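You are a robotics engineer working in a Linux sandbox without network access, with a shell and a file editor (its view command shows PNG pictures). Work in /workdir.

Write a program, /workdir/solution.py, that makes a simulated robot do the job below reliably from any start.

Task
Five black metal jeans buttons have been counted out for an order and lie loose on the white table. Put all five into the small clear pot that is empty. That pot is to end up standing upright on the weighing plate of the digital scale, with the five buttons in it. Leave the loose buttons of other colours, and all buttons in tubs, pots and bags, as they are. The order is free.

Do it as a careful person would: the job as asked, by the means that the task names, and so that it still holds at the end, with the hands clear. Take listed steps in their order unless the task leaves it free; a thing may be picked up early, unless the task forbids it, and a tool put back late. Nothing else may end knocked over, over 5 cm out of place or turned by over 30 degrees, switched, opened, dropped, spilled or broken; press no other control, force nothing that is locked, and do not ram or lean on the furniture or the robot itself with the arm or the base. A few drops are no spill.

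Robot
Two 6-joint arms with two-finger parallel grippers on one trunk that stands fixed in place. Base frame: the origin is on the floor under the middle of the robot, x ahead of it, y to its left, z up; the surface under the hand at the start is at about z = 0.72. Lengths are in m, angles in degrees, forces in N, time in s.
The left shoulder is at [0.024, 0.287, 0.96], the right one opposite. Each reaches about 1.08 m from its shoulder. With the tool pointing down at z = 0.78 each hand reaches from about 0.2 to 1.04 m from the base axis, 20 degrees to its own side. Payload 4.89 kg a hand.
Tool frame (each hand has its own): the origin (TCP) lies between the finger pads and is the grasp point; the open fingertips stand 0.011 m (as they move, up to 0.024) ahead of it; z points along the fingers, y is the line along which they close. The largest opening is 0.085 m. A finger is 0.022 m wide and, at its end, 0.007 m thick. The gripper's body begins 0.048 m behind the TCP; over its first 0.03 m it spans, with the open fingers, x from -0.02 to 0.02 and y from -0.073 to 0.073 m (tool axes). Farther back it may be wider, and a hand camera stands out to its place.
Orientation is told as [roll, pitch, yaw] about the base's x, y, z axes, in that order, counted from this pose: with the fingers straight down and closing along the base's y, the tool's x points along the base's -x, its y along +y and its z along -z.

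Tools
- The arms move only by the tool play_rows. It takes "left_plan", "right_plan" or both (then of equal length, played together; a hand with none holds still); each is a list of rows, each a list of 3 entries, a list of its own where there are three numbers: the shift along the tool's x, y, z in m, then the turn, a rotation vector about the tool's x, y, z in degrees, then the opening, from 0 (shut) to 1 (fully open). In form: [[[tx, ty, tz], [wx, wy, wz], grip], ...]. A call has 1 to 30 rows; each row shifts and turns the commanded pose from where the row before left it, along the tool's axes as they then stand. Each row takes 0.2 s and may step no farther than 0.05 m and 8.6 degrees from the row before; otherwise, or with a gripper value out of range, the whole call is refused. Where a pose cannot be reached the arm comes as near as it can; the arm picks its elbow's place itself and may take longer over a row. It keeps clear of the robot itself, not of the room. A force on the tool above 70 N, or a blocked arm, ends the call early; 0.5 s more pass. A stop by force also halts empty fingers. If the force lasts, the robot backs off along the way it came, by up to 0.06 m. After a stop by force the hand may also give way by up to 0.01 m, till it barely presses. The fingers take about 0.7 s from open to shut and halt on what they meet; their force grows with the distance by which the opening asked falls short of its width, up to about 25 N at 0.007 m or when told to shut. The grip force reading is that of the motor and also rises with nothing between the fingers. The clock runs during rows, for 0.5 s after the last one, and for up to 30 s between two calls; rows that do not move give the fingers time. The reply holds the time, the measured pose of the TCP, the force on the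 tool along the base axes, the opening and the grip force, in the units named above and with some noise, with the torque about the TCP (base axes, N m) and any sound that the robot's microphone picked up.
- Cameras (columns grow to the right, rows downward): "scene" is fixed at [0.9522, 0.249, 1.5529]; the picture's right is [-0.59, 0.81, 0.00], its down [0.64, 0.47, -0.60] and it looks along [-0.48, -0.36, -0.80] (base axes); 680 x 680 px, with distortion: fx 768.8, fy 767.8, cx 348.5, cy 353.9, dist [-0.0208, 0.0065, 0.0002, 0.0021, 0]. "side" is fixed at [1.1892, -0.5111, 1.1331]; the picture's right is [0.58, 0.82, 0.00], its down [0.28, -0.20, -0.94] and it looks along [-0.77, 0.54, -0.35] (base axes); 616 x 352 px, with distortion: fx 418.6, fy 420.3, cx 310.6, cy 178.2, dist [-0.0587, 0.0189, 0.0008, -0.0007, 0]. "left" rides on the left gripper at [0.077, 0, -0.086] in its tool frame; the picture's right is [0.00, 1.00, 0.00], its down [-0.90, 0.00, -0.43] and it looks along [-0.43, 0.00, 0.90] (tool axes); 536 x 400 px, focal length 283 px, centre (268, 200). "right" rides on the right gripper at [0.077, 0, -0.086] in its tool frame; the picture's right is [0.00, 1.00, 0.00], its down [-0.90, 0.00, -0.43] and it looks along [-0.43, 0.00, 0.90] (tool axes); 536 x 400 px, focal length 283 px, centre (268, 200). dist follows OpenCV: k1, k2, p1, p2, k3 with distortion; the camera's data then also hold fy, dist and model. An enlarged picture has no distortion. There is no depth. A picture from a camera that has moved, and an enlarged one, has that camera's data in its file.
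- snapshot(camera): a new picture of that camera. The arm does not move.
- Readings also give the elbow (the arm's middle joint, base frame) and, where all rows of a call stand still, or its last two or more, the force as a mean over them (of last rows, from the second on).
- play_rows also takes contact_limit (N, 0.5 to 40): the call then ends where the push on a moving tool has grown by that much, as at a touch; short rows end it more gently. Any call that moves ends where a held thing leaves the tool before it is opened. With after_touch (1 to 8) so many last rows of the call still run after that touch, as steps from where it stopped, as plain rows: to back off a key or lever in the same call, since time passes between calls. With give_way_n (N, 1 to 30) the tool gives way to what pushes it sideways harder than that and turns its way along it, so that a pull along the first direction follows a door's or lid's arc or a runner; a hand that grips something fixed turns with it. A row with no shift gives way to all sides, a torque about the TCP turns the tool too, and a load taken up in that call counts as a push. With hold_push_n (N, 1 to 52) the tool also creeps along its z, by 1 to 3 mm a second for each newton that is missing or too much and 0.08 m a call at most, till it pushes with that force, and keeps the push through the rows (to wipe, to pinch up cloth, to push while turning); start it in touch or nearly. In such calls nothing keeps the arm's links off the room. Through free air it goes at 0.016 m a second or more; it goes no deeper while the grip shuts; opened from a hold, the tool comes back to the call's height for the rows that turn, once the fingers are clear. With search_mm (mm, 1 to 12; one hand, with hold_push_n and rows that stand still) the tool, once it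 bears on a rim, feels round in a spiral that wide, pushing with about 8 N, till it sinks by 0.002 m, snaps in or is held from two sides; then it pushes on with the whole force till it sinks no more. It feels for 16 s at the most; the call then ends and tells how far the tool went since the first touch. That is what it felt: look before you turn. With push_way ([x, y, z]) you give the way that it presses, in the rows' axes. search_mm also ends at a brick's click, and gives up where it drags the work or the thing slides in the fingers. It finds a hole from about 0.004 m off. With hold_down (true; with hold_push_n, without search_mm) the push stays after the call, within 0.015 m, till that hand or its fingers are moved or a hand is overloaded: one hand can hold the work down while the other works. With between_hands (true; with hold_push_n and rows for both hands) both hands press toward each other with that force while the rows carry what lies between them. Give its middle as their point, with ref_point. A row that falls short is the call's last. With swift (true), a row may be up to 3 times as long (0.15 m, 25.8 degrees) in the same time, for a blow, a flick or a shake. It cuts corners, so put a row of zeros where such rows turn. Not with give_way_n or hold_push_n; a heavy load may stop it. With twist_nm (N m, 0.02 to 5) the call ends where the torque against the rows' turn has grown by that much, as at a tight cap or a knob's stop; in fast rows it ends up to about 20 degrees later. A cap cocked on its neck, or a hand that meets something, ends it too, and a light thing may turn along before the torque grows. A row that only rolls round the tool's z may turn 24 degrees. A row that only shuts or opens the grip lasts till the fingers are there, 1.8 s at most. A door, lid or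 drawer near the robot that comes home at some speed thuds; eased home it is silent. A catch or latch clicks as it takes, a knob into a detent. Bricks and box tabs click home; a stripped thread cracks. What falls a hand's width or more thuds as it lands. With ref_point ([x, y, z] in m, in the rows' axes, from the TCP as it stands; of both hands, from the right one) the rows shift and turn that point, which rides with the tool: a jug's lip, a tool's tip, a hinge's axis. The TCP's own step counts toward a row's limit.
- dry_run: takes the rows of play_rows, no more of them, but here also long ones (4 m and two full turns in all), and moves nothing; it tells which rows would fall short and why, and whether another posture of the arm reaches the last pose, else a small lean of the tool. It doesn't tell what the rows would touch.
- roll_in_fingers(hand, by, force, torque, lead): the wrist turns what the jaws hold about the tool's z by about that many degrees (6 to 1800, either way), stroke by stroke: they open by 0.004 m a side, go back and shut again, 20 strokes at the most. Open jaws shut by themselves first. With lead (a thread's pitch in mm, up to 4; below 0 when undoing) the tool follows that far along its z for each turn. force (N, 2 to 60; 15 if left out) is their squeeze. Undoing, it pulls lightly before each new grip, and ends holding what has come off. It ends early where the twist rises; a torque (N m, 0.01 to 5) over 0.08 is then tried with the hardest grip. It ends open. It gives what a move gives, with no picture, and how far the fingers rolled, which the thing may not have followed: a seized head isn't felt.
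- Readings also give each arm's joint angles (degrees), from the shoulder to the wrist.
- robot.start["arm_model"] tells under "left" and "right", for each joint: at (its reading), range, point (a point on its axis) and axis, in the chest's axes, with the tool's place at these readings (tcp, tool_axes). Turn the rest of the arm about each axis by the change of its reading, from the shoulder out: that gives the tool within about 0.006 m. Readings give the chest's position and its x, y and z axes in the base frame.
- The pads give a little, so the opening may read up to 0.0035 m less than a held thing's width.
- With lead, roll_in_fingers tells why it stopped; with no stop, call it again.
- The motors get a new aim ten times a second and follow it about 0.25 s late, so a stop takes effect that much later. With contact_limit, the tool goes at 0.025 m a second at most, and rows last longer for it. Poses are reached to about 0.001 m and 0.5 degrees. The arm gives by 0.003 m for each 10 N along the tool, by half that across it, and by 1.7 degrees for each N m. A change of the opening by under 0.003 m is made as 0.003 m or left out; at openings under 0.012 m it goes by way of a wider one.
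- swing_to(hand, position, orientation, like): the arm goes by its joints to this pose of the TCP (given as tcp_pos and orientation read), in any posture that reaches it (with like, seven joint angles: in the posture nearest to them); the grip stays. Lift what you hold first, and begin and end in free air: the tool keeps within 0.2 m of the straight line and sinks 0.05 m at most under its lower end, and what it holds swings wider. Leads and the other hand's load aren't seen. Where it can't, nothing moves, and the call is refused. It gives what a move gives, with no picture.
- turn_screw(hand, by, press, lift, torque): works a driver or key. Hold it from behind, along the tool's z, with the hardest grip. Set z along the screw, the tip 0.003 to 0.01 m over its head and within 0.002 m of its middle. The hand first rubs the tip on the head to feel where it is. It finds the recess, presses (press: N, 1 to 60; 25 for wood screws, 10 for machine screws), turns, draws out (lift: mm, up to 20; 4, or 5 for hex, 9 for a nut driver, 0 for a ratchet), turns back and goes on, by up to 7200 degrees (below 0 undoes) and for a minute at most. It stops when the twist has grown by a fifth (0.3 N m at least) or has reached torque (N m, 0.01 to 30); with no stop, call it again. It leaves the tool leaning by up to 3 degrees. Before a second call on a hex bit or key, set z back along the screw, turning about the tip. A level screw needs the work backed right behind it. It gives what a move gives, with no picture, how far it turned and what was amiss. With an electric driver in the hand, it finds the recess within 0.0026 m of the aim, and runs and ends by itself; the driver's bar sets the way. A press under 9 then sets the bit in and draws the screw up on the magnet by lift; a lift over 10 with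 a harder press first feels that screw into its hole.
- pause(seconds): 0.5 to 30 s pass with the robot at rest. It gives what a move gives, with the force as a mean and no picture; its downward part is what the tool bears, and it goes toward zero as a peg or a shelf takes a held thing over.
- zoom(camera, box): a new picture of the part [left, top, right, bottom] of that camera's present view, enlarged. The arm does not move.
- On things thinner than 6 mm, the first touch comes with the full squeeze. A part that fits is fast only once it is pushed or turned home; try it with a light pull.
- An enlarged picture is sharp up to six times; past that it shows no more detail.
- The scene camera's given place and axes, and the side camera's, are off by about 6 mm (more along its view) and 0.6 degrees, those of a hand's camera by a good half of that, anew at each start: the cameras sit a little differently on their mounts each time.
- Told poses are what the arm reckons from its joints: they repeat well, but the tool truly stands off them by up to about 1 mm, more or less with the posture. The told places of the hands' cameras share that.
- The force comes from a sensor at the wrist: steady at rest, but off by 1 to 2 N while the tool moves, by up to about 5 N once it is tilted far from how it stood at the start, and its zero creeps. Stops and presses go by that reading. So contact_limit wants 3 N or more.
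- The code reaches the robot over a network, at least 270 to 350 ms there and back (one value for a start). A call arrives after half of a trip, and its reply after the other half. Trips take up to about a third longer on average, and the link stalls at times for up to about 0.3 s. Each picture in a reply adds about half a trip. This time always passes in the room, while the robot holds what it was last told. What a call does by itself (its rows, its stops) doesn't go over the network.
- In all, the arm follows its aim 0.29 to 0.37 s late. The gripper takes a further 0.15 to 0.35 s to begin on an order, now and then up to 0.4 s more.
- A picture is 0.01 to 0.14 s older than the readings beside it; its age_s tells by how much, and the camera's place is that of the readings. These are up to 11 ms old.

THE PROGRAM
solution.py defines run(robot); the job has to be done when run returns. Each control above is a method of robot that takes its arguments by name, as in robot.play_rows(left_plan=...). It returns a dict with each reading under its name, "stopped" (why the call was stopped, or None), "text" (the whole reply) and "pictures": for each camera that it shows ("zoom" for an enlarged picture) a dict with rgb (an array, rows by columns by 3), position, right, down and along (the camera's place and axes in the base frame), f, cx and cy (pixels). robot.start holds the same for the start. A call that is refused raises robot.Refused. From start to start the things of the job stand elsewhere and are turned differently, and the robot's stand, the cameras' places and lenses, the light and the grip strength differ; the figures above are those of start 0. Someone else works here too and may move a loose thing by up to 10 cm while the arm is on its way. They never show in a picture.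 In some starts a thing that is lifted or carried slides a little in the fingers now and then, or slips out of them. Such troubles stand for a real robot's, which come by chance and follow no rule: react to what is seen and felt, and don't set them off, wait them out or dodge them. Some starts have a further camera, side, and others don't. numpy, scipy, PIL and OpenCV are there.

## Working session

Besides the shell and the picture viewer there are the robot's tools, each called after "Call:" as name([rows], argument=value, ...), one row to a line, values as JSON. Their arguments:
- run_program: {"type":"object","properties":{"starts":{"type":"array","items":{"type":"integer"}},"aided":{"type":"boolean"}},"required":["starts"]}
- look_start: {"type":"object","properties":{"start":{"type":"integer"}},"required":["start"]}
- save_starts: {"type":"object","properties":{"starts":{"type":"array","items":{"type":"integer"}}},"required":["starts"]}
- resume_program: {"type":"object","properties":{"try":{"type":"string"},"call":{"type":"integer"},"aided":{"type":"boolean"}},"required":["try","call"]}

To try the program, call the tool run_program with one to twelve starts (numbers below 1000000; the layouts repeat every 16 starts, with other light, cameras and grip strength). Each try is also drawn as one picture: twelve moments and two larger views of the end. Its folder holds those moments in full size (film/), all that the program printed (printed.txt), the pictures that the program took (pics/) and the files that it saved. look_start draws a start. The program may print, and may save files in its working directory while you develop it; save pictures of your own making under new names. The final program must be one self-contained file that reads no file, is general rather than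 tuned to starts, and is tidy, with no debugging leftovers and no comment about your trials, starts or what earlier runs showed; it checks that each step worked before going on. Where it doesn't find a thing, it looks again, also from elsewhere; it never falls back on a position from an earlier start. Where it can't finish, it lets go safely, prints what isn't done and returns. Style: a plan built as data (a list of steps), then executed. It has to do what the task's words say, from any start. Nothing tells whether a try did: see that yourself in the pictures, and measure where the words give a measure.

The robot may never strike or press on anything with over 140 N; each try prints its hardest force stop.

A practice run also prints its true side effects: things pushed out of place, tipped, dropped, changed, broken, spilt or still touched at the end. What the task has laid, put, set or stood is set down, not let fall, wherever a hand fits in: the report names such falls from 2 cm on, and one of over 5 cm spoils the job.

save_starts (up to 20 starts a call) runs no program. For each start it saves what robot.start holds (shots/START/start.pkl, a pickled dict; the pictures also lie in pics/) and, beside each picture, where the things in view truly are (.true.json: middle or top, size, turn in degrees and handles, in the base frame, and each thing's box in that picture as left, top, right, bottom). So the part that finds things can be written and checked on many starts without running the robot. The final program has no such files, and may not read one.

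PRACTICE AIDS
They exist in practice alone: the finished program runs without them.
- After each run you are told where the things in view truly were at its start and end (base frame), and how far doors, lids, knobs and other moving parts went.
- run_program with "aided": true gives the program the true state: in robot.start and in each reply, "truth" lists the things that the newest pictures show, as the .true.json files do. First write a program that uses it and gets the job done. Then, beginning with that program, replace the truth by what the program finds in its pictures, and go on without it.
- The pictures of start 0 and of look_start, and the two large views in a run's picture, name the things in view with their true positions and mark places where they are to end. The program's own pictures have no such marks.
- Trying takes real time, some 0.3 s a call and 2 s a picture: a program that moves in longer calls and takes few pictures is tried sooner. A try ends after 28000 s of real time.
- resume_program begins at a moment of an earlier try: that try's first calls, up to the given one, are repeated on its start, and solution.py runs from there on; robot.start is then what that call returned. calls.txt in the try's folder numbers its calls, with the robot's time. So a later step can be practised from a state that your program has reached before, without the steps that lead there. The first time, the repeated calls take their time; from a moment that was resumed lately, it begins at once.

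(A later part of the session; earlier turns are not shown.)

```bash
cd /workdir; mkdir -p dev view; cat > dev/mont.py <<'E'
import pickle, numpy as np, cv2, sys
def load(s): return pickle.load(open(f'shots/{s}/start.pkl','rb'))
for grp in range(4):
    ims=[]
    for s in range(grp*4,grp*4+4):
        im=load(s)['pictures']['scene']['rgb']
        print(s,im.shape, load(s)['pictures']['left']['rgb'].shape, load(s)['pictures']['left']['f'])
        sc=760/max(im.shape[:2]); im=cv2.resize(im,None,fx=sc,fy=sc)
        c=np.zeros((760,760,3),np.uint8); c[:im.shape[0],:im.shape[1]]=im
        cv2.putText(c,str(s),(10,30),0,1,(255,0,0),2); ims.append(c)
    cv2.imwrite(f'view/scene{grp}.png',np.vstack([np.hstack(ims[:2]),np.hstack(ims[2:])])[...,::-1])
E
python3 dev/mont.py
python3 - <<'E'
import json,glob,pickle
for s in range(16):
    th={}
    for f in glob.glob(f'/workdir/shots/{s}/pics/*.true.json'):
        for t in json.load(open(f))['things']:
            th[(t['name'],tuple(t.get('centre',t.get('top',[0]))))]=t
    st=pickle.load(open(f'/workdir/shots/{s}/start.pkl','rb'))
    print('---',s,st['left_tcp_pos'],st['right_tcp_pos'],st['chest position'],st['pictures']['scene']['position'], st['left_orientation'])
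    for k in sorted(th):
        t=th[k]; print('  ',k,t.get('size'),t.get('yaw'),t.get('tilt'),t.get('foot_top_z'))
E
```

```text
0 (680, 680, 3) (400, 536, 3) 283.4
1 (680, 680, 3) (400, 536, 3) 283.4
2 (680, 680, 3) (400, 536, 3) 283.4
3 (680, 680, 3) (400, 536, 3) 283.4
4 (680, 680, 3) (400, 536, 3) 283.4
5 (680, 680, 3) (400, 536, 3) 283.4
6 (680, 680, 3) (400, 536, 3) 283.4
7 (680, 680, 3) (400, 536, 3) 283.4
8 (680, 680, 3) (400, 536, 3) 283.4
9 (680, 680, 3) (400, 536, 3) 283.4
10 (680, 680, 3) (400, 536, 3) 283.4
11 (680, 680, 3) (400, 536, 3) 283.4
12 (680, 680, 3) (400, 536, 3) 283.4
13 (680, 680, 3) (400, 536, 3) 283.4
14 (680, 680, 3) (400, 536, 3) 283.4
15 (680, 680, 3) (400, 536, 3) 283.4
--- 0 [0.5392, 0.1518, 1.0669] [0.4867, -0.2769, 1.0667] [0.0001, 0.0001, 0.9601] [0.9522 0.249  1.5529] [0.0, 0.0, 0.0]
   ('13 mm shank button', (0.65, -0.01, 0.723)) [0.013, 0.012, 0.006] 140.0 0 [0.72, 0.726]
   ('17 mm jeans button', (0.424, -0.167, 0.724)) [0.017, 0.016, 0.008] -175.0 0 [0.72, 0.728]
   ('17 mm jeans button', (0.452, -0.036, 0.724)) [0.017, 0.016, 0.008] 148.0 0 [0.72, 0.728]
   ('17 mm jeans button', (0.545, 0.102, 0.724)) [0.017, 0.016, 0.008] -90.0 0 [0.72, 0.728]
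   ('17 mm jeans button', (0.578, -0.028, 0.724)) [0.017, 0.016, 0.008] 96.0 0 [0.72, 0.728]
   ('17 mm jeans button', (0.58, 0.008, 0.724)) [0.017, 0.016, 0.008] -17.0 0 [0.72, 0.728]
   ('20 mm bronze jeans button', (0.737, 0.164, 0.727)) [0.02, 0.019, 0.009] -150.0 0 [0.723, 0.732]
   ('20 mm bronze jeans button', (0.737, 0.186, 0.727)) [0.02, 0.019, 0.009] -98.0 0 [0.723, 0.732]
   ('big tub lid', (0.488, 0.24, 0.725)) [0.219, 0.156, 0.01] 90.0 0 [0.72, 0.729]
   ('digital scale pan', (0.797, 0.001, 0.738)) [0.146, 0.14] 86.0 None None
   ('folded cloth', (0.537, -0.338, 0.722)) None None None None
   ('marker cap', (0.615, 0.26, 0.73)) [0.021, 0.018, 0.046] 80.0 90 [0.717, 0.743]
   ('marker pen', (0.664, 0.253, 0.729)) [0.018, 0.018, 0.124] 80.0 90 [0.717, 0.741]
   ('small parcel', (0.64, 0.12, 0.737)) [0.11, 0.07, 0.035] 94.0 0 [0.72, 0.755]
   ('sorting pot', (0.755, 0.175, 0.742)) [0.094, 0.094, 0.045] 84.0 0 [0.72, 0.765]
   ('weighing pot', (0.574, -0.128, 0.742)) [0.094, 0.094, 0.045] -176.0 0 [0.72, 0.765]
--- 1 [0.6466, 0.2614, 1.0468] [0.5885, -0.2595, 1.0713] [0.0001, -0.0, 0.96] [1.1273 0.3894 1.3485] [0.0, 0.1, 0.0]
   ('17 mm jeans button', (0.414, -0.041, 0.724)) [0.017, 0.016, 0.008] -57.0 0 [0.72, 0.728]
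   ('17 mm jeans button', (0.423, -0.137, 0.724)) [0.017, 0.016, 0.008] -103.0 0 [0.72, 0.728]
   ('17 mm jeans button', (0.562, 0.064, 0.724)) [0.017, 0.016, 0.008] 66.0 0 [0.72, 0.728]
   ('17 mm jeans button', (0.565, 0.015, 0.724)) [0.017, 0.016, 0.008] 108.0 0 [0.72, 0.728]
   ('17 mm jeans button', (0.625, 0.014, 0.724)) [0.017, 0.016, 0.008] 131.0 0 [0.72, 0.728]
   ('20 mm bronze jeans button', (0.737, 0.164, 0.727)) [0.02, 0.019, 0.009] -150.0 0 [0.723, 0.732]
   ('20 mm bronze jeans button', (0.737, 0.186, 0.727)) [0.02, 0.019, 0.009] -98.0 0 [0.723, 0.732]
   ('20 mm bronze jeans button', (0.755, 0.175, 0.727)) [0.02, 0.019, 0.009] 104.0 0 [0.723, 0.732]
   ('digital scale pan', (0.797, 0.001, 0.738)) [0.146, 0.14] 86.0 None None
   ('ink pad', (0.75, 0.345, 0.728)) [0.11, 0.144, 0.016] 90.0 0 [0.72, 0.736]
   ('marker cap', (0.615, 0.26, 0.73)) [0.021, 0.018, 0.046] 80.0 90 [0.717, 0.743]
   ('marker pen', (0.664, 0.253, 0.729)) [0.018, 0.018, 0.124] 80.0 90 [0.717, 0.741]
   ('packing slip', (0.62, 0.345, 0.72)) None None None None
   ('small parcel', (0.64, 0.12, 0.737)) [0.11, 0.07, 0.035] 94.0 0 [0.72, 0.755]
   ('sorting pot', (0.755, 0.175, 0.742)) [0.094, 0.094, 0.045] 84.0 0 [0.72, 0.765]
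   ('weighing pot', (0.54, -0.067, 0.742)) [0.094, 0.094, 0.045] 3.0 0 [0.72, 0.765]
--- 2 [0.5375, 0.1592, 1.0462] [0.6526, -0.3257, 0.9955] [-0.0, 0.0001, 0.9599] [0.9879 0.4915 1.3167] [0.0, 0.0, 0.0]
   ('14 mm shank button', (0.725, -0.387, 0.73)) [0.014, 0.013, 0.006] -75.0 85 [0.721, 0.739]
   ('14 mm shank button', (0.736, -0.356, 0.727)) [0.014, 0.013, 0.006] -129.0 153 [0.72, 0.734]
   ('14 mm shank button', (0.738, -0.373, 0.726)) [0.014, 0.013, 0.006] 162.0 0 [0.723, 0.729]
   ('17 mm bronze jeans button', (0.737, -0.411, 0.739)) [0.017, 0.016, 0.008] -36.0 132 [0.727, 0.751]
   ('17 mm jeans button', (0.505, -0.069, 0.724)) [0.017, 0.016, 0.008] 15.0 0 [0.72, 0.728]
   ('17 mm jeans button', (0.552, -0.064, 0.724)) [0.017, 0.016, 0.008] 61.0 0 [0.72, 0.728]
   ('17 mm jeans button', (0.572, -0.013, 0.724)) [0.017, 0.016, 0.008] -150.0 0 [0.72, 0.728]
   ('17 mm jeans button', (0.574, 0.061, 0.724)) [0.017, 0.016, 0.008] 85.0 0 [0.72, 0.728]
   ('17 mm jeans button', (0.63, -0.029, 0.724)) [0.017, 0.016, 0.008] -116.0 0 [0.72, 0.728]
   ('17 mm jeans button', (0.73, -0.369, 0.73)) [0.017, 0.016, 0.008] 29.0 26 [0.721, 0.739]
   ('17 mm jeans button', (0.757, -0.395, 0.737)) [0.017, 0.016, 0.008] -38.0 98 [0.725, 0.748]
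   ('20 mm copper jeans button', (0.742, -0.387, 0.733)) [0.02, 0.019, 0.009] -21.0 109 [0.72, 0.747]
   ('big button tub', (0.786, -0.38, 0.764)) [0.213, 0.15, 0.088] 89.0 0 [0.72, 0.808]
   ('digital scale pan', (0.847, 0.002, 0.738)) [0.146, 0.14] 86.0 None None
   ('folded cloth', (0.588, -0.338, 0.722)) None None None None
   ('weighing pot', (0.64, -0.11, 0.742)) [0.094, 0.094, 0.045] 102.0 0 [0.72, 0.765]
--- 3 [0.6282, 0.2183, 1.0132] [0.6909, -0.3661, 0.9933] [-0.0, 0.0002, 0.96] [0.9985 0.3551 1.4892] [0.0, 0.0, 0.1]
   ('14 mm shank button', (0.727, -0.401, 0.743)) [0.014, 0.013, 0.006] -45.0 133 [0.735, 0.751]
   ('14 mm shank button', (0.736, -0.375, 0.738)) [0.014, 0.013, 0.006] -57.0 145 [0.73, 0.746]
   ('14 mm shank button', (0.743, -0.419, 0.744)) [0.014, 0.013, 0.006] -85.0 41 [0.735, 0.752]
   ('14 mm shank button', (0.749, -0.369, 0.741)) [0.014, 0.013, 0.006] -63.0 48 [0.732, 0.75]
   ('14 mm shank button', (0.758, -0.374, 0.739)) [0.014, 0.013, 0.006] 73.0 164 [0.734, 0.744]
   ('17 mm bronze jeans button', (0.737, -0.361, 0.739)) [0.017, 0.016, 0.008] -36.0 132 [0.727, 0.751]
   ('17 mm jeans button', (0.47, -0.049, 0.724)) [0.017, 0.016, 0.008] -24.0 0 [0.72, 0.728]
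   ('17 mm jeans button', (0.52, 0.032, 0.724)) [0.017, 0.016, 0.008] -141.0 0 [0.72, 0.728]
   ('17 mm jeans button', (0.531, -0.139, 0.724)) [0.017, 0.016, 0.008] 24.0 0 [0.72, 0.728]
   ('17 mm jeans button', (0.552, 0.093, 0.724)) [0.017, 0.016, 0.008] -32.0 0 [0.72, 0.728]
   ('17 mm jeans button', (0.589, 0.14, 0.724)) [0.017, 0.016, 0.008] -29.0 0 [0.72, 0.728]
   ('17 mm jeans button', (0.729, -0.391, 0.737)) [0.017, 0.016, 0.008] 156.0 94 [0.725, 0.749]
   ('17 mm jeans button', (0.741, -0.387, 0.742)) [0.017, 0.016, 0.008] 170.0 23 [0.734, 0.75]
   ('big button tub', (0.786, -0.33, 0.764)) [0.213, 0.15, 0.088] 89.0 0 [0.72, 0.808]
   ('digital scale pan', (0.847, 0.052, 0.738)) [0.146, 0.14] 86.0 None None
   ('weighing pot', (0.657, -0.051, 0.742)) [0.094, 0.094, 0.045] 106.0 0 [0.72, 0.765]
--- 4 [0.5356, 0.1664, 1.0352] [0.6548, -0.3515, 1.0651] [-0.0002, -0.0002, 0.96] [0.9808 0.3439 1.477 ] [0.0, -0.1, 0.1]
   ('14 mm shank button', (0.725, -0.387, 0.73)) [0.014, 0.013, 0.006] -75.0 85 [0.721, 0.739]
   ('14 mm shank button', (0.736, -0.425, 0.738)) [0.014, 0.013, 0.006] -57.0 145 [0.73, 0.746]
   ('14 mm shank button', (0.749, -0.419, 0.741)) [0.014, 0.013, 0.006] -63.0 48 [0.732, 0.75]
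   ('17 mm bronze jeans button', (0.737, -0.411, 0.739)) [0.017, 0.016, 0.008] -36.0 132 [0.727, 0.751]
   ('17 mm jeans button', (0.484, -0.097, 0.724)) [0.017, 0.016, 0.008] -12.0 0 [0.72, 0.728]
   ('17 mm jeans button', (0.523, -0.026, 0.724)) [0.017, 0.016, 0.008] 34.0 0 [0.72, 0.728]
   ('17 mm jeans button', (0.557, 0.015, 0.724)) [0.017, 0.016, 0.008] 64.0 0 [0.72, 0.728]
   ('17 mm jeans button', (0.64, -0.003, 0.724)) [0.017, 0.016, 0.008] -169.0 0 [0.72, 0.728]
   ('17 mm jeans button', (0.687, -0.04, 0.724)) [0.017, 0.016, 0.008] 31.0 0 [0.72, 0.728]
   ('20 mm copper jeans button', (0.742, -0.387, 0.733)) [0.02, 0.019, 0.009] -21.0 109 [0.72, 0.747]
   ('big button tub', (0.786, -0.38, 0.764)) [0.213, 0.15, 0.088] 89.0 0 [0.72, 0.808]
   ('big tub lid', (0.538, 0.24, 0.725)) [0.219, 0.156, 0.01] 90.0 0 [0.72, 0.729]
   ('digital scale pan', (0.847, 0.002, 0.738)) [0.146, 0.14] 86.0 None None
   ('marker cap', (0.665, 0.26, 0.73)) [0.021, 0.018, 0.046] 80.0 90 [0.717, 0.743]
   ('small parcel', (0.69, 0.12, 0.737)) [0.11, 0.07, 0.035] 94.0 0 [0.72, 0.755]
   ('weighing pot', (0.604, -0.138, 0.742)) [0.094, 0.094, 0.045] 19.0 0 [0.72, 0.765]
--- 5 [0.5532, 0.0896, 0.9897] [0.5603, -0.3338, 1.0039] [-0.0002, 0.0, 0.96] [0.8815 0.2999 1.5096] [0.0, 0.0, 0.1]
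   ('14 mm shank button', (0.675, -0.437, 0.73)) [0.014, 0.013, 0.006] -75.0 85 [0.721, 0.739]
   ('14 mm shank button', (0.686, -0.406, 0.727)) [0.014, 0.013, 0.006] -129.0 153 [0.72, 0.734]
   ('17 mm jeans button', (0.416, -0.164, 0.724)) [0.017, 0.016, 0.008] 64.0 0 [0.72, 0.728]
   ('17 mm jeans button', (0.472, 0.007, 0.724)) [0.017, 0.016, 0.008] 66.0 0 [0.72, 0.728]
   ('17 mm jeans button', (0.538, 0.029, 0.724)) [0.017, 0.016, 0.008] 177.0 0 [0.72, 0.728]
   ('17 mm jeans button', (0.607, -0.048, 0.724)) [0.017, 0.016, 0.008] -18.0 0 [0.72, 0.728]
   ('17 mm jeans button', (0.656, -0.154, 0.724)) [0.017, 0.016, 0.008] 143.0 0 [0.72, 0.728]
   ('17 mm jeans button', (0.68, -0.419, 0.73)) [0.017, 0.016, 0.008] 29.0 26 [0.721, 0.739]
   ('20 mm copper jeans button', (0.692, -0.437, 0.733)) [0.02, 0.019, 0.009] -21.0 109 [0.72, 0.747]
   ('big tub lid', (0.488, 0.19, 0.725)) [0.219, 0.156, 0.01] 90.0 0 [0.72, 0.729]
   ('digital scale pan', (0.797, -0.048, 0.738)) [0.146, 0.14] 86.0 None None
   ('folded cloth', (0.538, -0.388, 0.722)) None None None None
   ('marker cap', (0.615, 0.21, 0.73)) [0.021, 0.018, 0.046] 80.0 90 [0.717, 0.743]
   ('marker pen', (0.664, 0.203, 0.729)) [0.018, 0.018, 0.124] 80.0 90 [0.717, 0.741]
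   ('small parcel', (0.64, 0.07, 0.737)) [0.11, 0.07, 0.035] 94.0 0 [0.72, 0.755]
   ('weighing pot', (0.495, -0.186, 0.742)) [0.094, 0.094, 0.045] -90.0 0 [0.72, 0.765]
--- 6 [0.5832, 0.2053, 1.0113] [0.6711, -0.3888, 1.0118] [-0.0, -0.0001, 0.9599] [1.1951 0.2939 1.3091] [0.0, 0.2, 0.0]
   ('14 mm shank button', (0.727, -0.451, 0.743)) [0.014, 0.013, 0.006] -45.0 133 [0.735, 0.751]
   ('14 mm shank button', (0.735, -0.425, 0.738)) [0.014, 0.013, 0.006] -57.0 145 [0.73, 0.746]
   ('14 mm shank button', (0.74, -0.399, 0.735)) [0.014, 0.013, 0.006] 100.0 117 [0.724, 0.745]
   ('14 mm shank button', (0.748, -0.42, 0.741)) [0.014, 0.013, 0.006] -63.0 48 [0.732, 0.75]
   ('17 mm bronze jeans button', (0.736, -0.412, 0.739)) [0.017, 0.016, 0.008] -36.0 132 [0.727, 0.751]
   ('17 mm jeans button', (0.471, -0.031, 0.724)) [0.017, 0.016, 0.008] 138.0 0 [0.72, 0.728]
   ('17 mm jeans button', (0.502, -0.154, 0.724)) [0.017, 0.016, 0.008] 20.0 0 [0.72, 0.728]
   ('17 mm jeans button', (0.506, -0.19, 0.724)) [0.017, 0.016, 0.008] -118.0 0 [0.72, 0.728]
   ('17 mm jeans button', (0.646, -0.01, 0.724)) [0.017, 0.016, 0.008] -7.0 0 [0.72, 0.728]
   ('17 mm jeans button', (0.717, 0.021, 0.724)) [0.017, 0.016, 0.008] 167.0 0 [0.72, 0.728]
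   ('17 mm jeans button', (0.729, -0.441, 0.737)) [0.017, 0.016, 0.008] 156.0 94 [0.725, 0.749]
   ('17 mm jeans button', (0.741, -0.437, 0.742)) [0.017, 0.016, 0.008] 170.0 23 [0.734, 0.75]
   ('20 mm copper jeans button', (0.742, -0.387, 0.733)) [0.02, 0.019, 0.009] -21.0 109 [0.72, 0.747]
   ('big button tub', (0.786, -0.381, 0.764)) [0.213, 0.15, 0.088] 88.0 0 [0.72, 0.808]
   ('digital scale pan', (0.847, 0.001, 0.738)) [0.146, 0.14] 86.0 None None
   ('weighing pot', (0.653, -0.128, 0.742)) [0.094, 0.094, 0.045] 144.0 0 [0.72, 0.765]
--- 7 [0.5985, 0.2629, 0.9904] [0.5465, -0.2673, 1.0087] [0.0001, -0.0, 0.9601] [ 1.0383 -0.5391  1.3983] [0.0, 0.0, 0.0]
   ('17 mm jeans button', (0.514, 0.076, 0.724)) [0.017, 0.016, 0.008] -138.0 0 [0.72, 0.728]
   ('17 mm jeans button', (0.531, 0.119, 0.724)) [0.017, 0.016, 0.008] 63.0 0 [0.72, 0.728]
   ('17 mm jeans button', (0.564, -0.131, 0.724)) [0.017, 0.016, 0.008] 5.0 0 [0.72, 0.728]
   ('17 mm jeans button', (0.621, 0.075, 0.724)) [0.017, 0.016, 0.008] -112.0 0 [0.72, 0.728]
   ('17 mm jeans button', (0.742, -0.086, 0.724)) [0.017, 0.016, 0.008] 28.0 0 [0.72, 0.728]
   ('20 mm bronze jeans button', (0.837, 0.214, 0.727)) [0.02, 0.019, 0.009] -150.0 0 [0.723, 0.732]
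   ('20 mm bronze jeans button', (0.837, 0.236, 0.727)) [0.02, 0.019, 0.009] -98.0 0 [0.723, 0.732]
   ('big tub lid', (0.588, 0.29, 0.725)) [0.219, 0.156, 0.01] 90.0 0 [0.72, 0.729]
   ('digital scale pan', (0.897, 0.051, 0.738)) [0.146, 0.14] 86.0 None None
   ('folded cloth', (0.637, -0.288, 0.722)) None None None None
   ('marker cap', (0.715, 0.31, 0.73)) [0.021, 0.018, 0.046] 80.0 90 [0.717, 0.743]
   ('marker pen', (0.764, 0.303, 0.729)) [0.018, 0.018, 0.124] 80.0 90 [0.717, 0.741]
   ('packing slip', (0.72, 0.395, 0.72)) None None None None
   ('pot lid', (0.355, 0.27, 0.725)) [0.1, 0.1, 0.01] 90.0 0 [0.72, 0.729]
   ('small parcel', (0.74, 0.17, 0.737)) [0.11, 0.07, 0.035] 94.0 0 [0.72, 0.755]
   ('weighing pot', (0.653, -0.088, 0.742)) [0.094, 0.094, 0.045] -87.0 0 [0.72, 0.765]
--- 8 [0.6279, 0.2323, 1.0194] [0.5165, -0.2176, 1.0259] [0.0, 0.0, 0.9599] [0.9723 0.301  1.538 ] [0.0, 0.0, -0.1]
   ('17 mm jeans button', (0.477, -0.094, 0.724)) [0.017, 0.016, 0.008] -147.0 0 [0.72, 0.728]
   ('17 mm jeans button', (0.549, 0.13, 0.724)) [0.017, 0.016, 0.008] 11.0 0 [0.72, 0.728]
   ('17 mm jeans button', (0.554, 0.021, 0.724)) [0.017, 0.016, 0.008] -172.0 0 [0.72, 0.728]
   ('17 mm jeans button', (0.595, 0.044, 0.724)) [0.017, 0.016, 0.008] 38.0 0 [0.72, 0.728]
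   ('17 mm jeans button', (0.663, 0.089, 0.724)) [0.017, 0.016, 0.008] -147.0 0 [0.72, 0.728]
   ('20 mm bronze jeans button', (0.737, 0.214, 0.727)) [0.02, 0.019, 0.009] -150.0 0 [0.723, 0.732]
   ('20 mm bronze jeans button', (0.737, 0.236, 0.727)) [0.02, 0.019, 0.009] -98.0 0 [0.723, 0.732]
   ('20 mm bronze jeans button', (0.755, 0.225, 0.727)) [0.02, 0.019, 0.009] 104.0 0 [0.723, 0.732]
   ('20 mm bronze jeans button', (0.773, 0.236, 0.727)) [0.02, 0.019, 0.009] 12.0 0 [0.723, 0.732]
   ('digital scale pan', (0.797, 0.051, 0.738)) [0.146, 0.14] 86.0 None None
   ('folded cloth', (0.537, -0.288, 0.722)) None None None None
   ('marker cap', (0.615, 0.31, 0.73)) [0.021, 0.018, 0.046] 80.0 90 [0.717, 0.743]
   ('marker pen', (0.664, 0.303, 0.729)) [0.018, 0.018, 0.124] 80.0 90 [0.717, 0.741]
   ('small parcel', (0.64, 0.17, 0.737)) [0.11, 0.07, 0.035] 94.0 0 [0.72, 0.755]
   ('sorting pot', (0.755, 0.225, 0.742)) [0.094, 0.094, 0.045] 84.0 0 [0.72, 0.765]
   ('weighing pot', (0.473, -0.007, 0.742)) [0.094, 0.094, 0.045] 97.0 0 [0.72, 0.765]
--- 9 [0.5163, 0.218, 1.0249] [0.6803, -0.3089, 0.9849] [-0.0001, -0.0001, 0.96] [1.1857 0.2928 1.4056] [0.0, 0.0, 0.0]
   ('14 mm shank button', (0.775, -0.387, 0.73)) [0.014, 0.013, 0.006] -75.0 85 [0.721, 0.739]
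   ('14 mm shank button', (0.785, -0.386, 0.728)) [0.014, 0.013, 0.006] 173.0 33 [0.722, 0.734]
   ('14 mm shank button', (0.786, -0.356, 0.727)) [0.014, 0.013, 0.006] -129.0 153 [0.72, 0.734]
   ('14 mm shank button', (0.788, -0.373, 0.726)) [0.014, 0.013, 0.006] 162.0 0 [0.723, 0.729]
   ('14 mm shank button', (0.79, -0.399, 0.735)) [0.014, 0.013, 0.006] 100.0 117 [0.724, 0.745]
   ('17 mm bronze jeans button', (0.787, -0.411, 0.739)) [0.017, 0.016, 0.008] -36.0 132 [0.727, 0.751]
   ('17 mm jeans button', (0.596, 0.029, 0.724)) [0.017, 0.016, 0.008] 13.0 0 [0.72, 0.728]
   ('17 mm jeans button', (0.602, 0.106, 0.724)) [0.017, 0.016, 0.008] 92.0 0 [0.72, 0.728]
   ('17 mm jeans button', (0.715, 0.032, 0.724)) [0.017, 0.016, 0.008] 41.0 0 [0.72, 0.728]
   ('17 mm jeans button', (0.718, -0.106, 0.724)) [0.017, 0.016, 0.008] -173.0 0 [0.72, 0.728]
   ('17 mm jeans button', (0.757, 0.022, 0.724)) [0.017, 0.016, 0.008] -123.0 0 [0.72, 0.728]
   ('17 mm jeans button', (0.78, -0.369, 0.73)) [0.017, 0.016, 0.008] 29.0 26 [0.721, 0.739]
   ('20 mm copper jeans button', (0.792, -0.387, 0.733)) [0.02, 0.019, 0.009] -21.0 109 [0.72, 0.747]
   ('digital scale pan', (0.897, 0.002, 0.738)) [0.146, 0.14] 86.0 None None
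   ('folded cloth', (0.638, -0.338, 0.722)) None None None None
   ('weighing pot', (0.637, -0.123, 0.742)) [0.094, 0.094, 0.045] 172.0 0 [0.72, 0.765]
--- 10 [0.5388, 0.1546, 1.0753] [0.6095, -0.3004, 1.0818] [-0.0001, 0.0, 0.9601] [0.9908 0.5028 1.3396] [0.0, -0.1, 0.1]
   ('14 mm shank button', (0.725, -0.387, 0.73)) [0.014, 0.013, 0.006] -75.0 85 [0.721, 0.739]
   ('14 mm shank button', (0.736, -0.356, 0.727)) [0.014, 0.013, 0.006] -129.0 153 [0.72, 0.734]
   ('17 mm bronze jeans button', (0.737, -0.411, 0.739)) [0.017, 0.016, 0.008] -36.0 132 [0.727, 0.751]
   ('17 mm jeans button', (0.484, -0.053, 0.724)) [0.017, 0.016, 0.008] -70.0 0 [0.72, 0.728]
   ('17 mm jeans button', (0.515, 0.106, 0.724)) [0.017, 0.016, 0.008] -114.0 0 [0.72, 0.728]
   ('17 mm jeans button', (0.523, 0.009, 0.724)) [0.017, 0.016, 0.008] 139.0 0 [0.72, 0.728]
   ('17 mm jeans button', (0.632, -0.031, 0.724)) [0.017, 0.016, 0.008] 176.0 0 [0.72, 0.728]
   ('17 mm jeans button', (0.679, -0.023, 0.724)) [0.017, 0.016, 0.008] -3.0 0 [0.72, 0.728]
   ('17 mm jeans button', (0.73, -0.369, 0.73)) [0.017, 0.016, 0.008] 29.0 26 [0.721, 0.739]
   ('20 mm copper jeans button', (0.742, -0.387, 0.733)) [0.02, 0.019, 0.009] -21.0 109 [0.72, 0.747]
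   ('big button tub', (0.786, -0.38, 0.764)) [0.213, 0.15, 0.088] 89.0 0 [0.72, 0.808]
   ('big tub lid', (0.538, 0.24, 0.725)) [0.219, 0.156, 0.01] 90.0 0 [0.72, 0.729]
   ('digital scale pan', (0.847, 0.002, 0.738)) [0.146, 0.14] 86.0 None None
   ('folded cloth', (0.588, -0.338, 0.722)) None None None None
   ('small parcel', (0.69, 0.12, 0.737)) [0.11, 0.07, 0.035] 94.0 0 [0.72, 0.755]
   ('weighing pot', (0.576, -0.134, 0.742)) [0.094, 0.094, 0.045] 69.0 0 [0.72, 0.765]
--- 11 [0.6067, 0.2297, 1.0051] [0.689, -0.412, 1.0029] [0.0001, 0.0, 0.9599] [ 1.3089 -0.4283  1.1133] [0.0, 0.0, 0.0]
   ('14 mm shank button', (0.725, -0.437, 0.73)) [0.014, 0.013, 0.006] -76.0 85 [0.721, 0.739]
   ('14 mm shank button', (0.735, -0.475, 0.738)) [0.014, 0.013, 0.006] -57.0 145 [0.73, 0.746]
   ('14 mm shank button', (0.74, -0.449, 0.735)) [0.014, 0.013, 0.006] 100.0 117 [0.724, 0.745]
   ('14 mm shank button', (0.748, -0.47, 0.741)) [0.014, 0.013, 0.006] -63.0 48 [0.732, 0.75]
   ('17 mm bronze jeans button', (0.736, -0.462, 0.739)) [0.017, 0.016, 0.008] -36.0 132 [0.727, 0.751]
   ('17 mm jeans button', (0.469, 0.039, 0.724)) [0.017, 0.016, 0.008] 142.0 0 [0.72, 0.728]
   ('17 mm jeans button', (0.483, 0.004, 0.724)) [0.017, 0.016, 0.008] 21.0 0 [0.72, 0.728]
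   ('17 mm jeans button', (0.52, -0.066, 0.724)) [0.017, 0.016, 0.008] -136.0 0 [0.72, 0.728]
   ('17 mm jeans button', (0.576, -0.012, 0.724)) [0.017, 0.016, 0.008] -145.0 0 [0.72, 0.728]
   ('17 mm jeans button', (0.661, -0.053, 0.724)) [0.017, 0.016, 0.008] 17.0 0 [0.72, 0.728]
   ('17 mm jeans button', (0.757, -0.445, 0.737)) [0.017, 0.016, 0.008] -38.0 98 [0.725, 0.748]
   ('17 mm jeans button', (0.767, -0.454, 0.741)) [0.017, 0.016, 0.008] 157.0 56 [0.731, 0.752]
   ('20 mm copper jeans button', (0.742, -0.437, 0.733)) [0.02, 0.019, 0.009] -21.0 109 [0.72, 0.747]
   ('big button tub', (0.786, -0.431, 0.764)) [0.213, 0.15, 0.088] 88.0 0 [0.72, 0.808]
   ('digital scale pan', (0.847, -0.049, 0.738)) [0.146, 0.14] 86.0 None None
   ('weighing pot', (0.519, -0.17, 0.742)) [0.094, 0.094, 0.045] -76.0 0 [0.72, 0.765]
--- 12 [0.6801, 0.2646, 0.9807] [0.5154, -0.2196, 1.0388] [-0.0, 0.0, 0.9599] [0.6634 0.8416 1.1183] [0.0, 0.0, 0.0]
   ('17 mm jeans button', (0.523, -0.106, 0.724)) [0.017, 0.016, 0.008] 164.0 0 [0.72, 0.728]
   ('17 mm jeans button', (0.528, 0.067, 0.724)) [0.017, 0.016, 0.008] 99.0 0 [0.72, 0.728]
   ('17 mm jeans button', (0.617, 0.04, 0.724)) [0.017, 0.016, 0.008] -46.0 0 [0.72, 0.728]
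   ('17 mm jeans button', (0.642, -0.085, 0.724)) [0.017, 0.016, 0.008] -118.0 0 [0.72, 0.728]
   ('17 mm jeans button', (0.676, 0.1, 0.724)) [0.017, 0.016, 0.008] 30.0 0 [0.72, 0.728]
   ('20 mm bronze jeans button', (0.837, 0.164, 0.727)) [0.02, 0.019, 0.009] -150.0 0 [0.723, 0.732]
   ('20 mm bronze jeans button', (0.837, 0.186, 0.727)) [0.02, 0.019, 0.009] -98.0 0 [0.723, 0.732]
   ('20 mm bronze jeans button', (0.855, 0.175, 0.727)) [0.02, 0.019, 0.009] 104.0 0 [0.723, 0.732]
   ('big tub lid', (0.588, 0.24, 0.725)) [0.219, 0.156, 0.01] 90.0 0 [0.72, 0.729]
   ('digital scale pan', (0.897, 0.001, 0.738)) [0.146, 0.14] 86.0 None None
   ('marker cap', (0.715, 0.26, 0.73)) [0.021, 0.018, 0.046] 80.0 90 [0.717, 0.743]
   ('marker pen', (0.764, 0.253, 0.729)) [0.018, 0.018, 0.124] 80.0 90 [0.717, 0.741]
   ('packing slip', (0.72, 0.345, 0.72)) None None None None
   ('small parcel', (0.74, 0.12, 0.737)) [0.11, 0.07, 0.035] 94.0 0 [0.72, 0.755]
   ('sorting pot', (0.855, 0.175, 0.742)) [0.094, 0.094, 0.045] 84.0 0 [0.72, 0.765]
   ('weighing pot', (0.723, -0.099, 0.742)) [0.094, 0.094, 0.045] -168.0 0 [0.72, 0.765]
--- 13 [0.6681, 0.2147, 1.0244] [0.5781, -0.4307, 1.0129] [-0.0, 0.0002, 0.96] [ 0.337  -0.2783  1.6819] [0.0, 0.0, 0.0]
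   ('14 mm shank button', (0.725, -0.437, 0.73)) [0.014, 0.013, 0.006] -76.0 85 [0.721, 0.739]
   ('14 mm shank button', (0.727, -0.501, 0.743)) [0.014, 0.013, 0.006] -45.0 133 [0.735, 0.751]
   ('14 mm shank button', (0.735, -0.475, 0.738)) [0.014, 0.013, 0.006] -57.0 145 [0.73, 0.746]
   ('17 mm bronze jeans button', (0.736, -0.462, 0.739)) [0.017, 0.016, 0.008] -36.0 132 [0.727, 0.751]
   ('17 mm jeans button', (0.487, 0.013, 0.724)) [0.017, 0.016, 0.008] 45.0 0 [0.72, 0.728]
   ('17 mm jeans button', (0.505, -0.109, 0.724)) [0.017, 0.016, 0.008] -112.0 0 [0.72, 0.728]
   ('17 mm jeans button', (0.509, -0.222, 0.724)) [0.017, 0.016, 0.008] 9.0 0 [0.72, 0.728]
   ('17 mm jeans button', (0.545, -0.221, 0.724)) [0.017, 0.016, 0.008] 135.0 0 [0.72, 0.728]
   ('17 mm jeans button', (0.578, 0.015, 0.724)) [0.017, 0.016, 0.008] -150.0 0 [0.72, 0.728]
   ('17 mm jeans button', (0.729, -0.491, 0.737)) [0.017, 0.016, 0.008] 156.0 94 [0.725, 0.749]
   ('digital scale pan', (0.847, -0.049, 0.738)) [0.146, 0.14] 86.0 None None
   ('folded cloth', (0.587, -0.388, 0.722)) None None None None
   ('marker cap', (0.665, 0.21, 0.73)) [0.021, 0.018, 0.046] 80.0 90 [0.717, 0.743]
   ('marker pen', (0.714, 0.203, 0.729)) [0.018, 0.018, 0.124] 80.0 90 [0.717, 0.741]
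   ('packing slip', (0.67, 0.295, 0.72)) None None None None
   ('weighing pot', (0.585, -0.111, 0.742)) [0.094, 0.094, 0.045] 91.0 0 [0.72, 0.765]
--- 14 [0.5489, 0.1152, 1.053] [0.5702, -0.3617, 1.0725] [-0.0, -0.0, 0.96] [0.6447 0.0695 1.72  ] [0.0, -0.1, 0.0]
   ('14 mm shank button', (0.725, -0.387, 0.73)) [0.014, 0.013, 0.006] -76.0 85 [0.721, 0.739]
   ('14 mm shank button', (0.727, -0.451, 0.743)) [0.014, 0.013, 0.006] -45.0 133 [0.735, 0.751]
   ('14 mm shank button', (0.735, -0.425, 0.738)) [0.014, 0.013, 0.006] -57.0 145 [0.73, 0.746]
   ('17 mm bronze jeans button', (0.736, -0.412, 0.739)) [0.017, 0.016, 0.008] -36.0 132 [0.727, 0.751]
   ('17 mm jeans button', (0.474, -0.102, 0.724)) [0.017, 0.016, 0.008] -121.0 0 [0.72, 0.728]
   ('17 mm jeans button', (0.53, -0.13, 0.724)) [0.017, 0.016, 0.008] 93.0 0 [0.72, 0.728]
   ('17 mm jeans button', (0.531, -0.166, 0.724)) [0.017, 0.016, 0.008] 165.0 0 [0.72, 0.728]
   ('17 mm jeans button', (0.55, 0.078, 0.724)) [0.017, 0.016, 0.008] -155.0 0 [0.72, 0.728]
   ('17 mm jeans button', (0.673, 0.038, 0.724)) [0.017, 0.016, 0.008] 169.0 0 [0.72, 0.728]
   ('17 mm jeans button', (0.73, -0.37, 0.73)) [0.017, 0.016, 0.008] 29.0 26 [0.721, 0.739]
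   ('big tub lid', (0.538, 0.24, 0.725)) [0.219, 0.156, 0.01] 90.0 0 [0.72, 0.729]
   ('digital scale pan', (0.847, 0.001, 0.738)) [0.146, 0.14] 86.0 None None
   ('folded cloth', (0.587, -0.338, 0.722)) None None None None
   ('marker cap', (0.665, 0.26, 0.73)) [0.021, 0.018, 0.046] 80.0 90 [0.717, 0.743]
   ('small parcel', (0.69, 0.12, 0.737)) [0.11, 0.07, 0.035] 94.0 0 [0.72, 0.755]
   ('weighing pot', (0.664, -0.125, 0.742)) [0.094, 0.094, 0.045] 5.0 0 [0.72, 0.765]
--- 15 [0.6049, 0.262, 1.0532] [0.5679, -0.3019, 0.9912] [-0.0001, -0.0001, 0.9599] [1.0106 0.4502 1.4257] [0.0, -0.1, 0.1]
   ('14 mm shank button', (0.725, -0.387, 0.73)) [0.014, 0.013, 0.006] -75.0 85 [0.721, 0.739]
   ('14 mm shank button', (0.735, -0.386, 0.728)) [0.014, 0.013, 0.006] 173.0 33 [0.722, 0.734]
   ('14 mm shank button', (0.736, -0.356, 0.727)) [0.014, 0.013, 0.006] -129.0 153 [0.72, 0.734]
   ('14 mm shank button', (0.738, -0.373, 0.726)) [0.014, 0.013, 0.006] 162.0 0 [0.723, 0.729]
   ('14 mm shank button', (0.74, -0.399, 0.735)) [0.014, 0.013, 0.006] 100.0 117 [0.724, 0.745]
   ('17 mm bronze jeans button', (0.737, -0.411, 0.739)) [0.017, 0.016, 0.008] -36.0 132 [0.727, 0.751]
   ('17 mm jeans button', (0.542, -0.082, 0.724)) [0.017, 0.016, 0.008] -10.0 0 [0.72, 0.728]
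   ('17 mm jeans button', (0.549, -0.132, 0.724)) [0.017, 0.016, 0.008] 171.0 0 [0.72, 0.728]
   ('17 mm jeans button', (0.579, 0.019, 0.724)) [0.017, 0.016, 0.008] -178.0 0 [0.72, 0.728]
   ('17 mm jeans button', (0.596, 0.104, 0.724)) [0.017, 0.016, 0.008] 90.0 0 [0.72, 0.728]
   ('17 mm jeans button', (0.719, 0.026, 0.724)) [0.017, 0.016, 0.008] 41.0 0 [0.72, 0.728]
   ('17 mm jeans button', (0.73, -0.369, 0.73)) [0.017, 0.016, 0.008] 29.0 26 [0.721, 0.739]
   ('20 mm copper jeans button', (0.742, -0.387, 0.733)) [0.02, 0.019, 0.009] -21.0 109 [0.72, 0.747]
   ('digital scale pan', (0.847, 0.002, 0.738)) [0.146, 0.14] 86.0 None None
   ('folded cloth', (0.588, -0.338, 0.722)) None None None None
   ('weighing pot', (0.666, -0.125, 0.742)) [0.094, 0.094, 0.045] -39.0 0 [0.72, 0.765]
```

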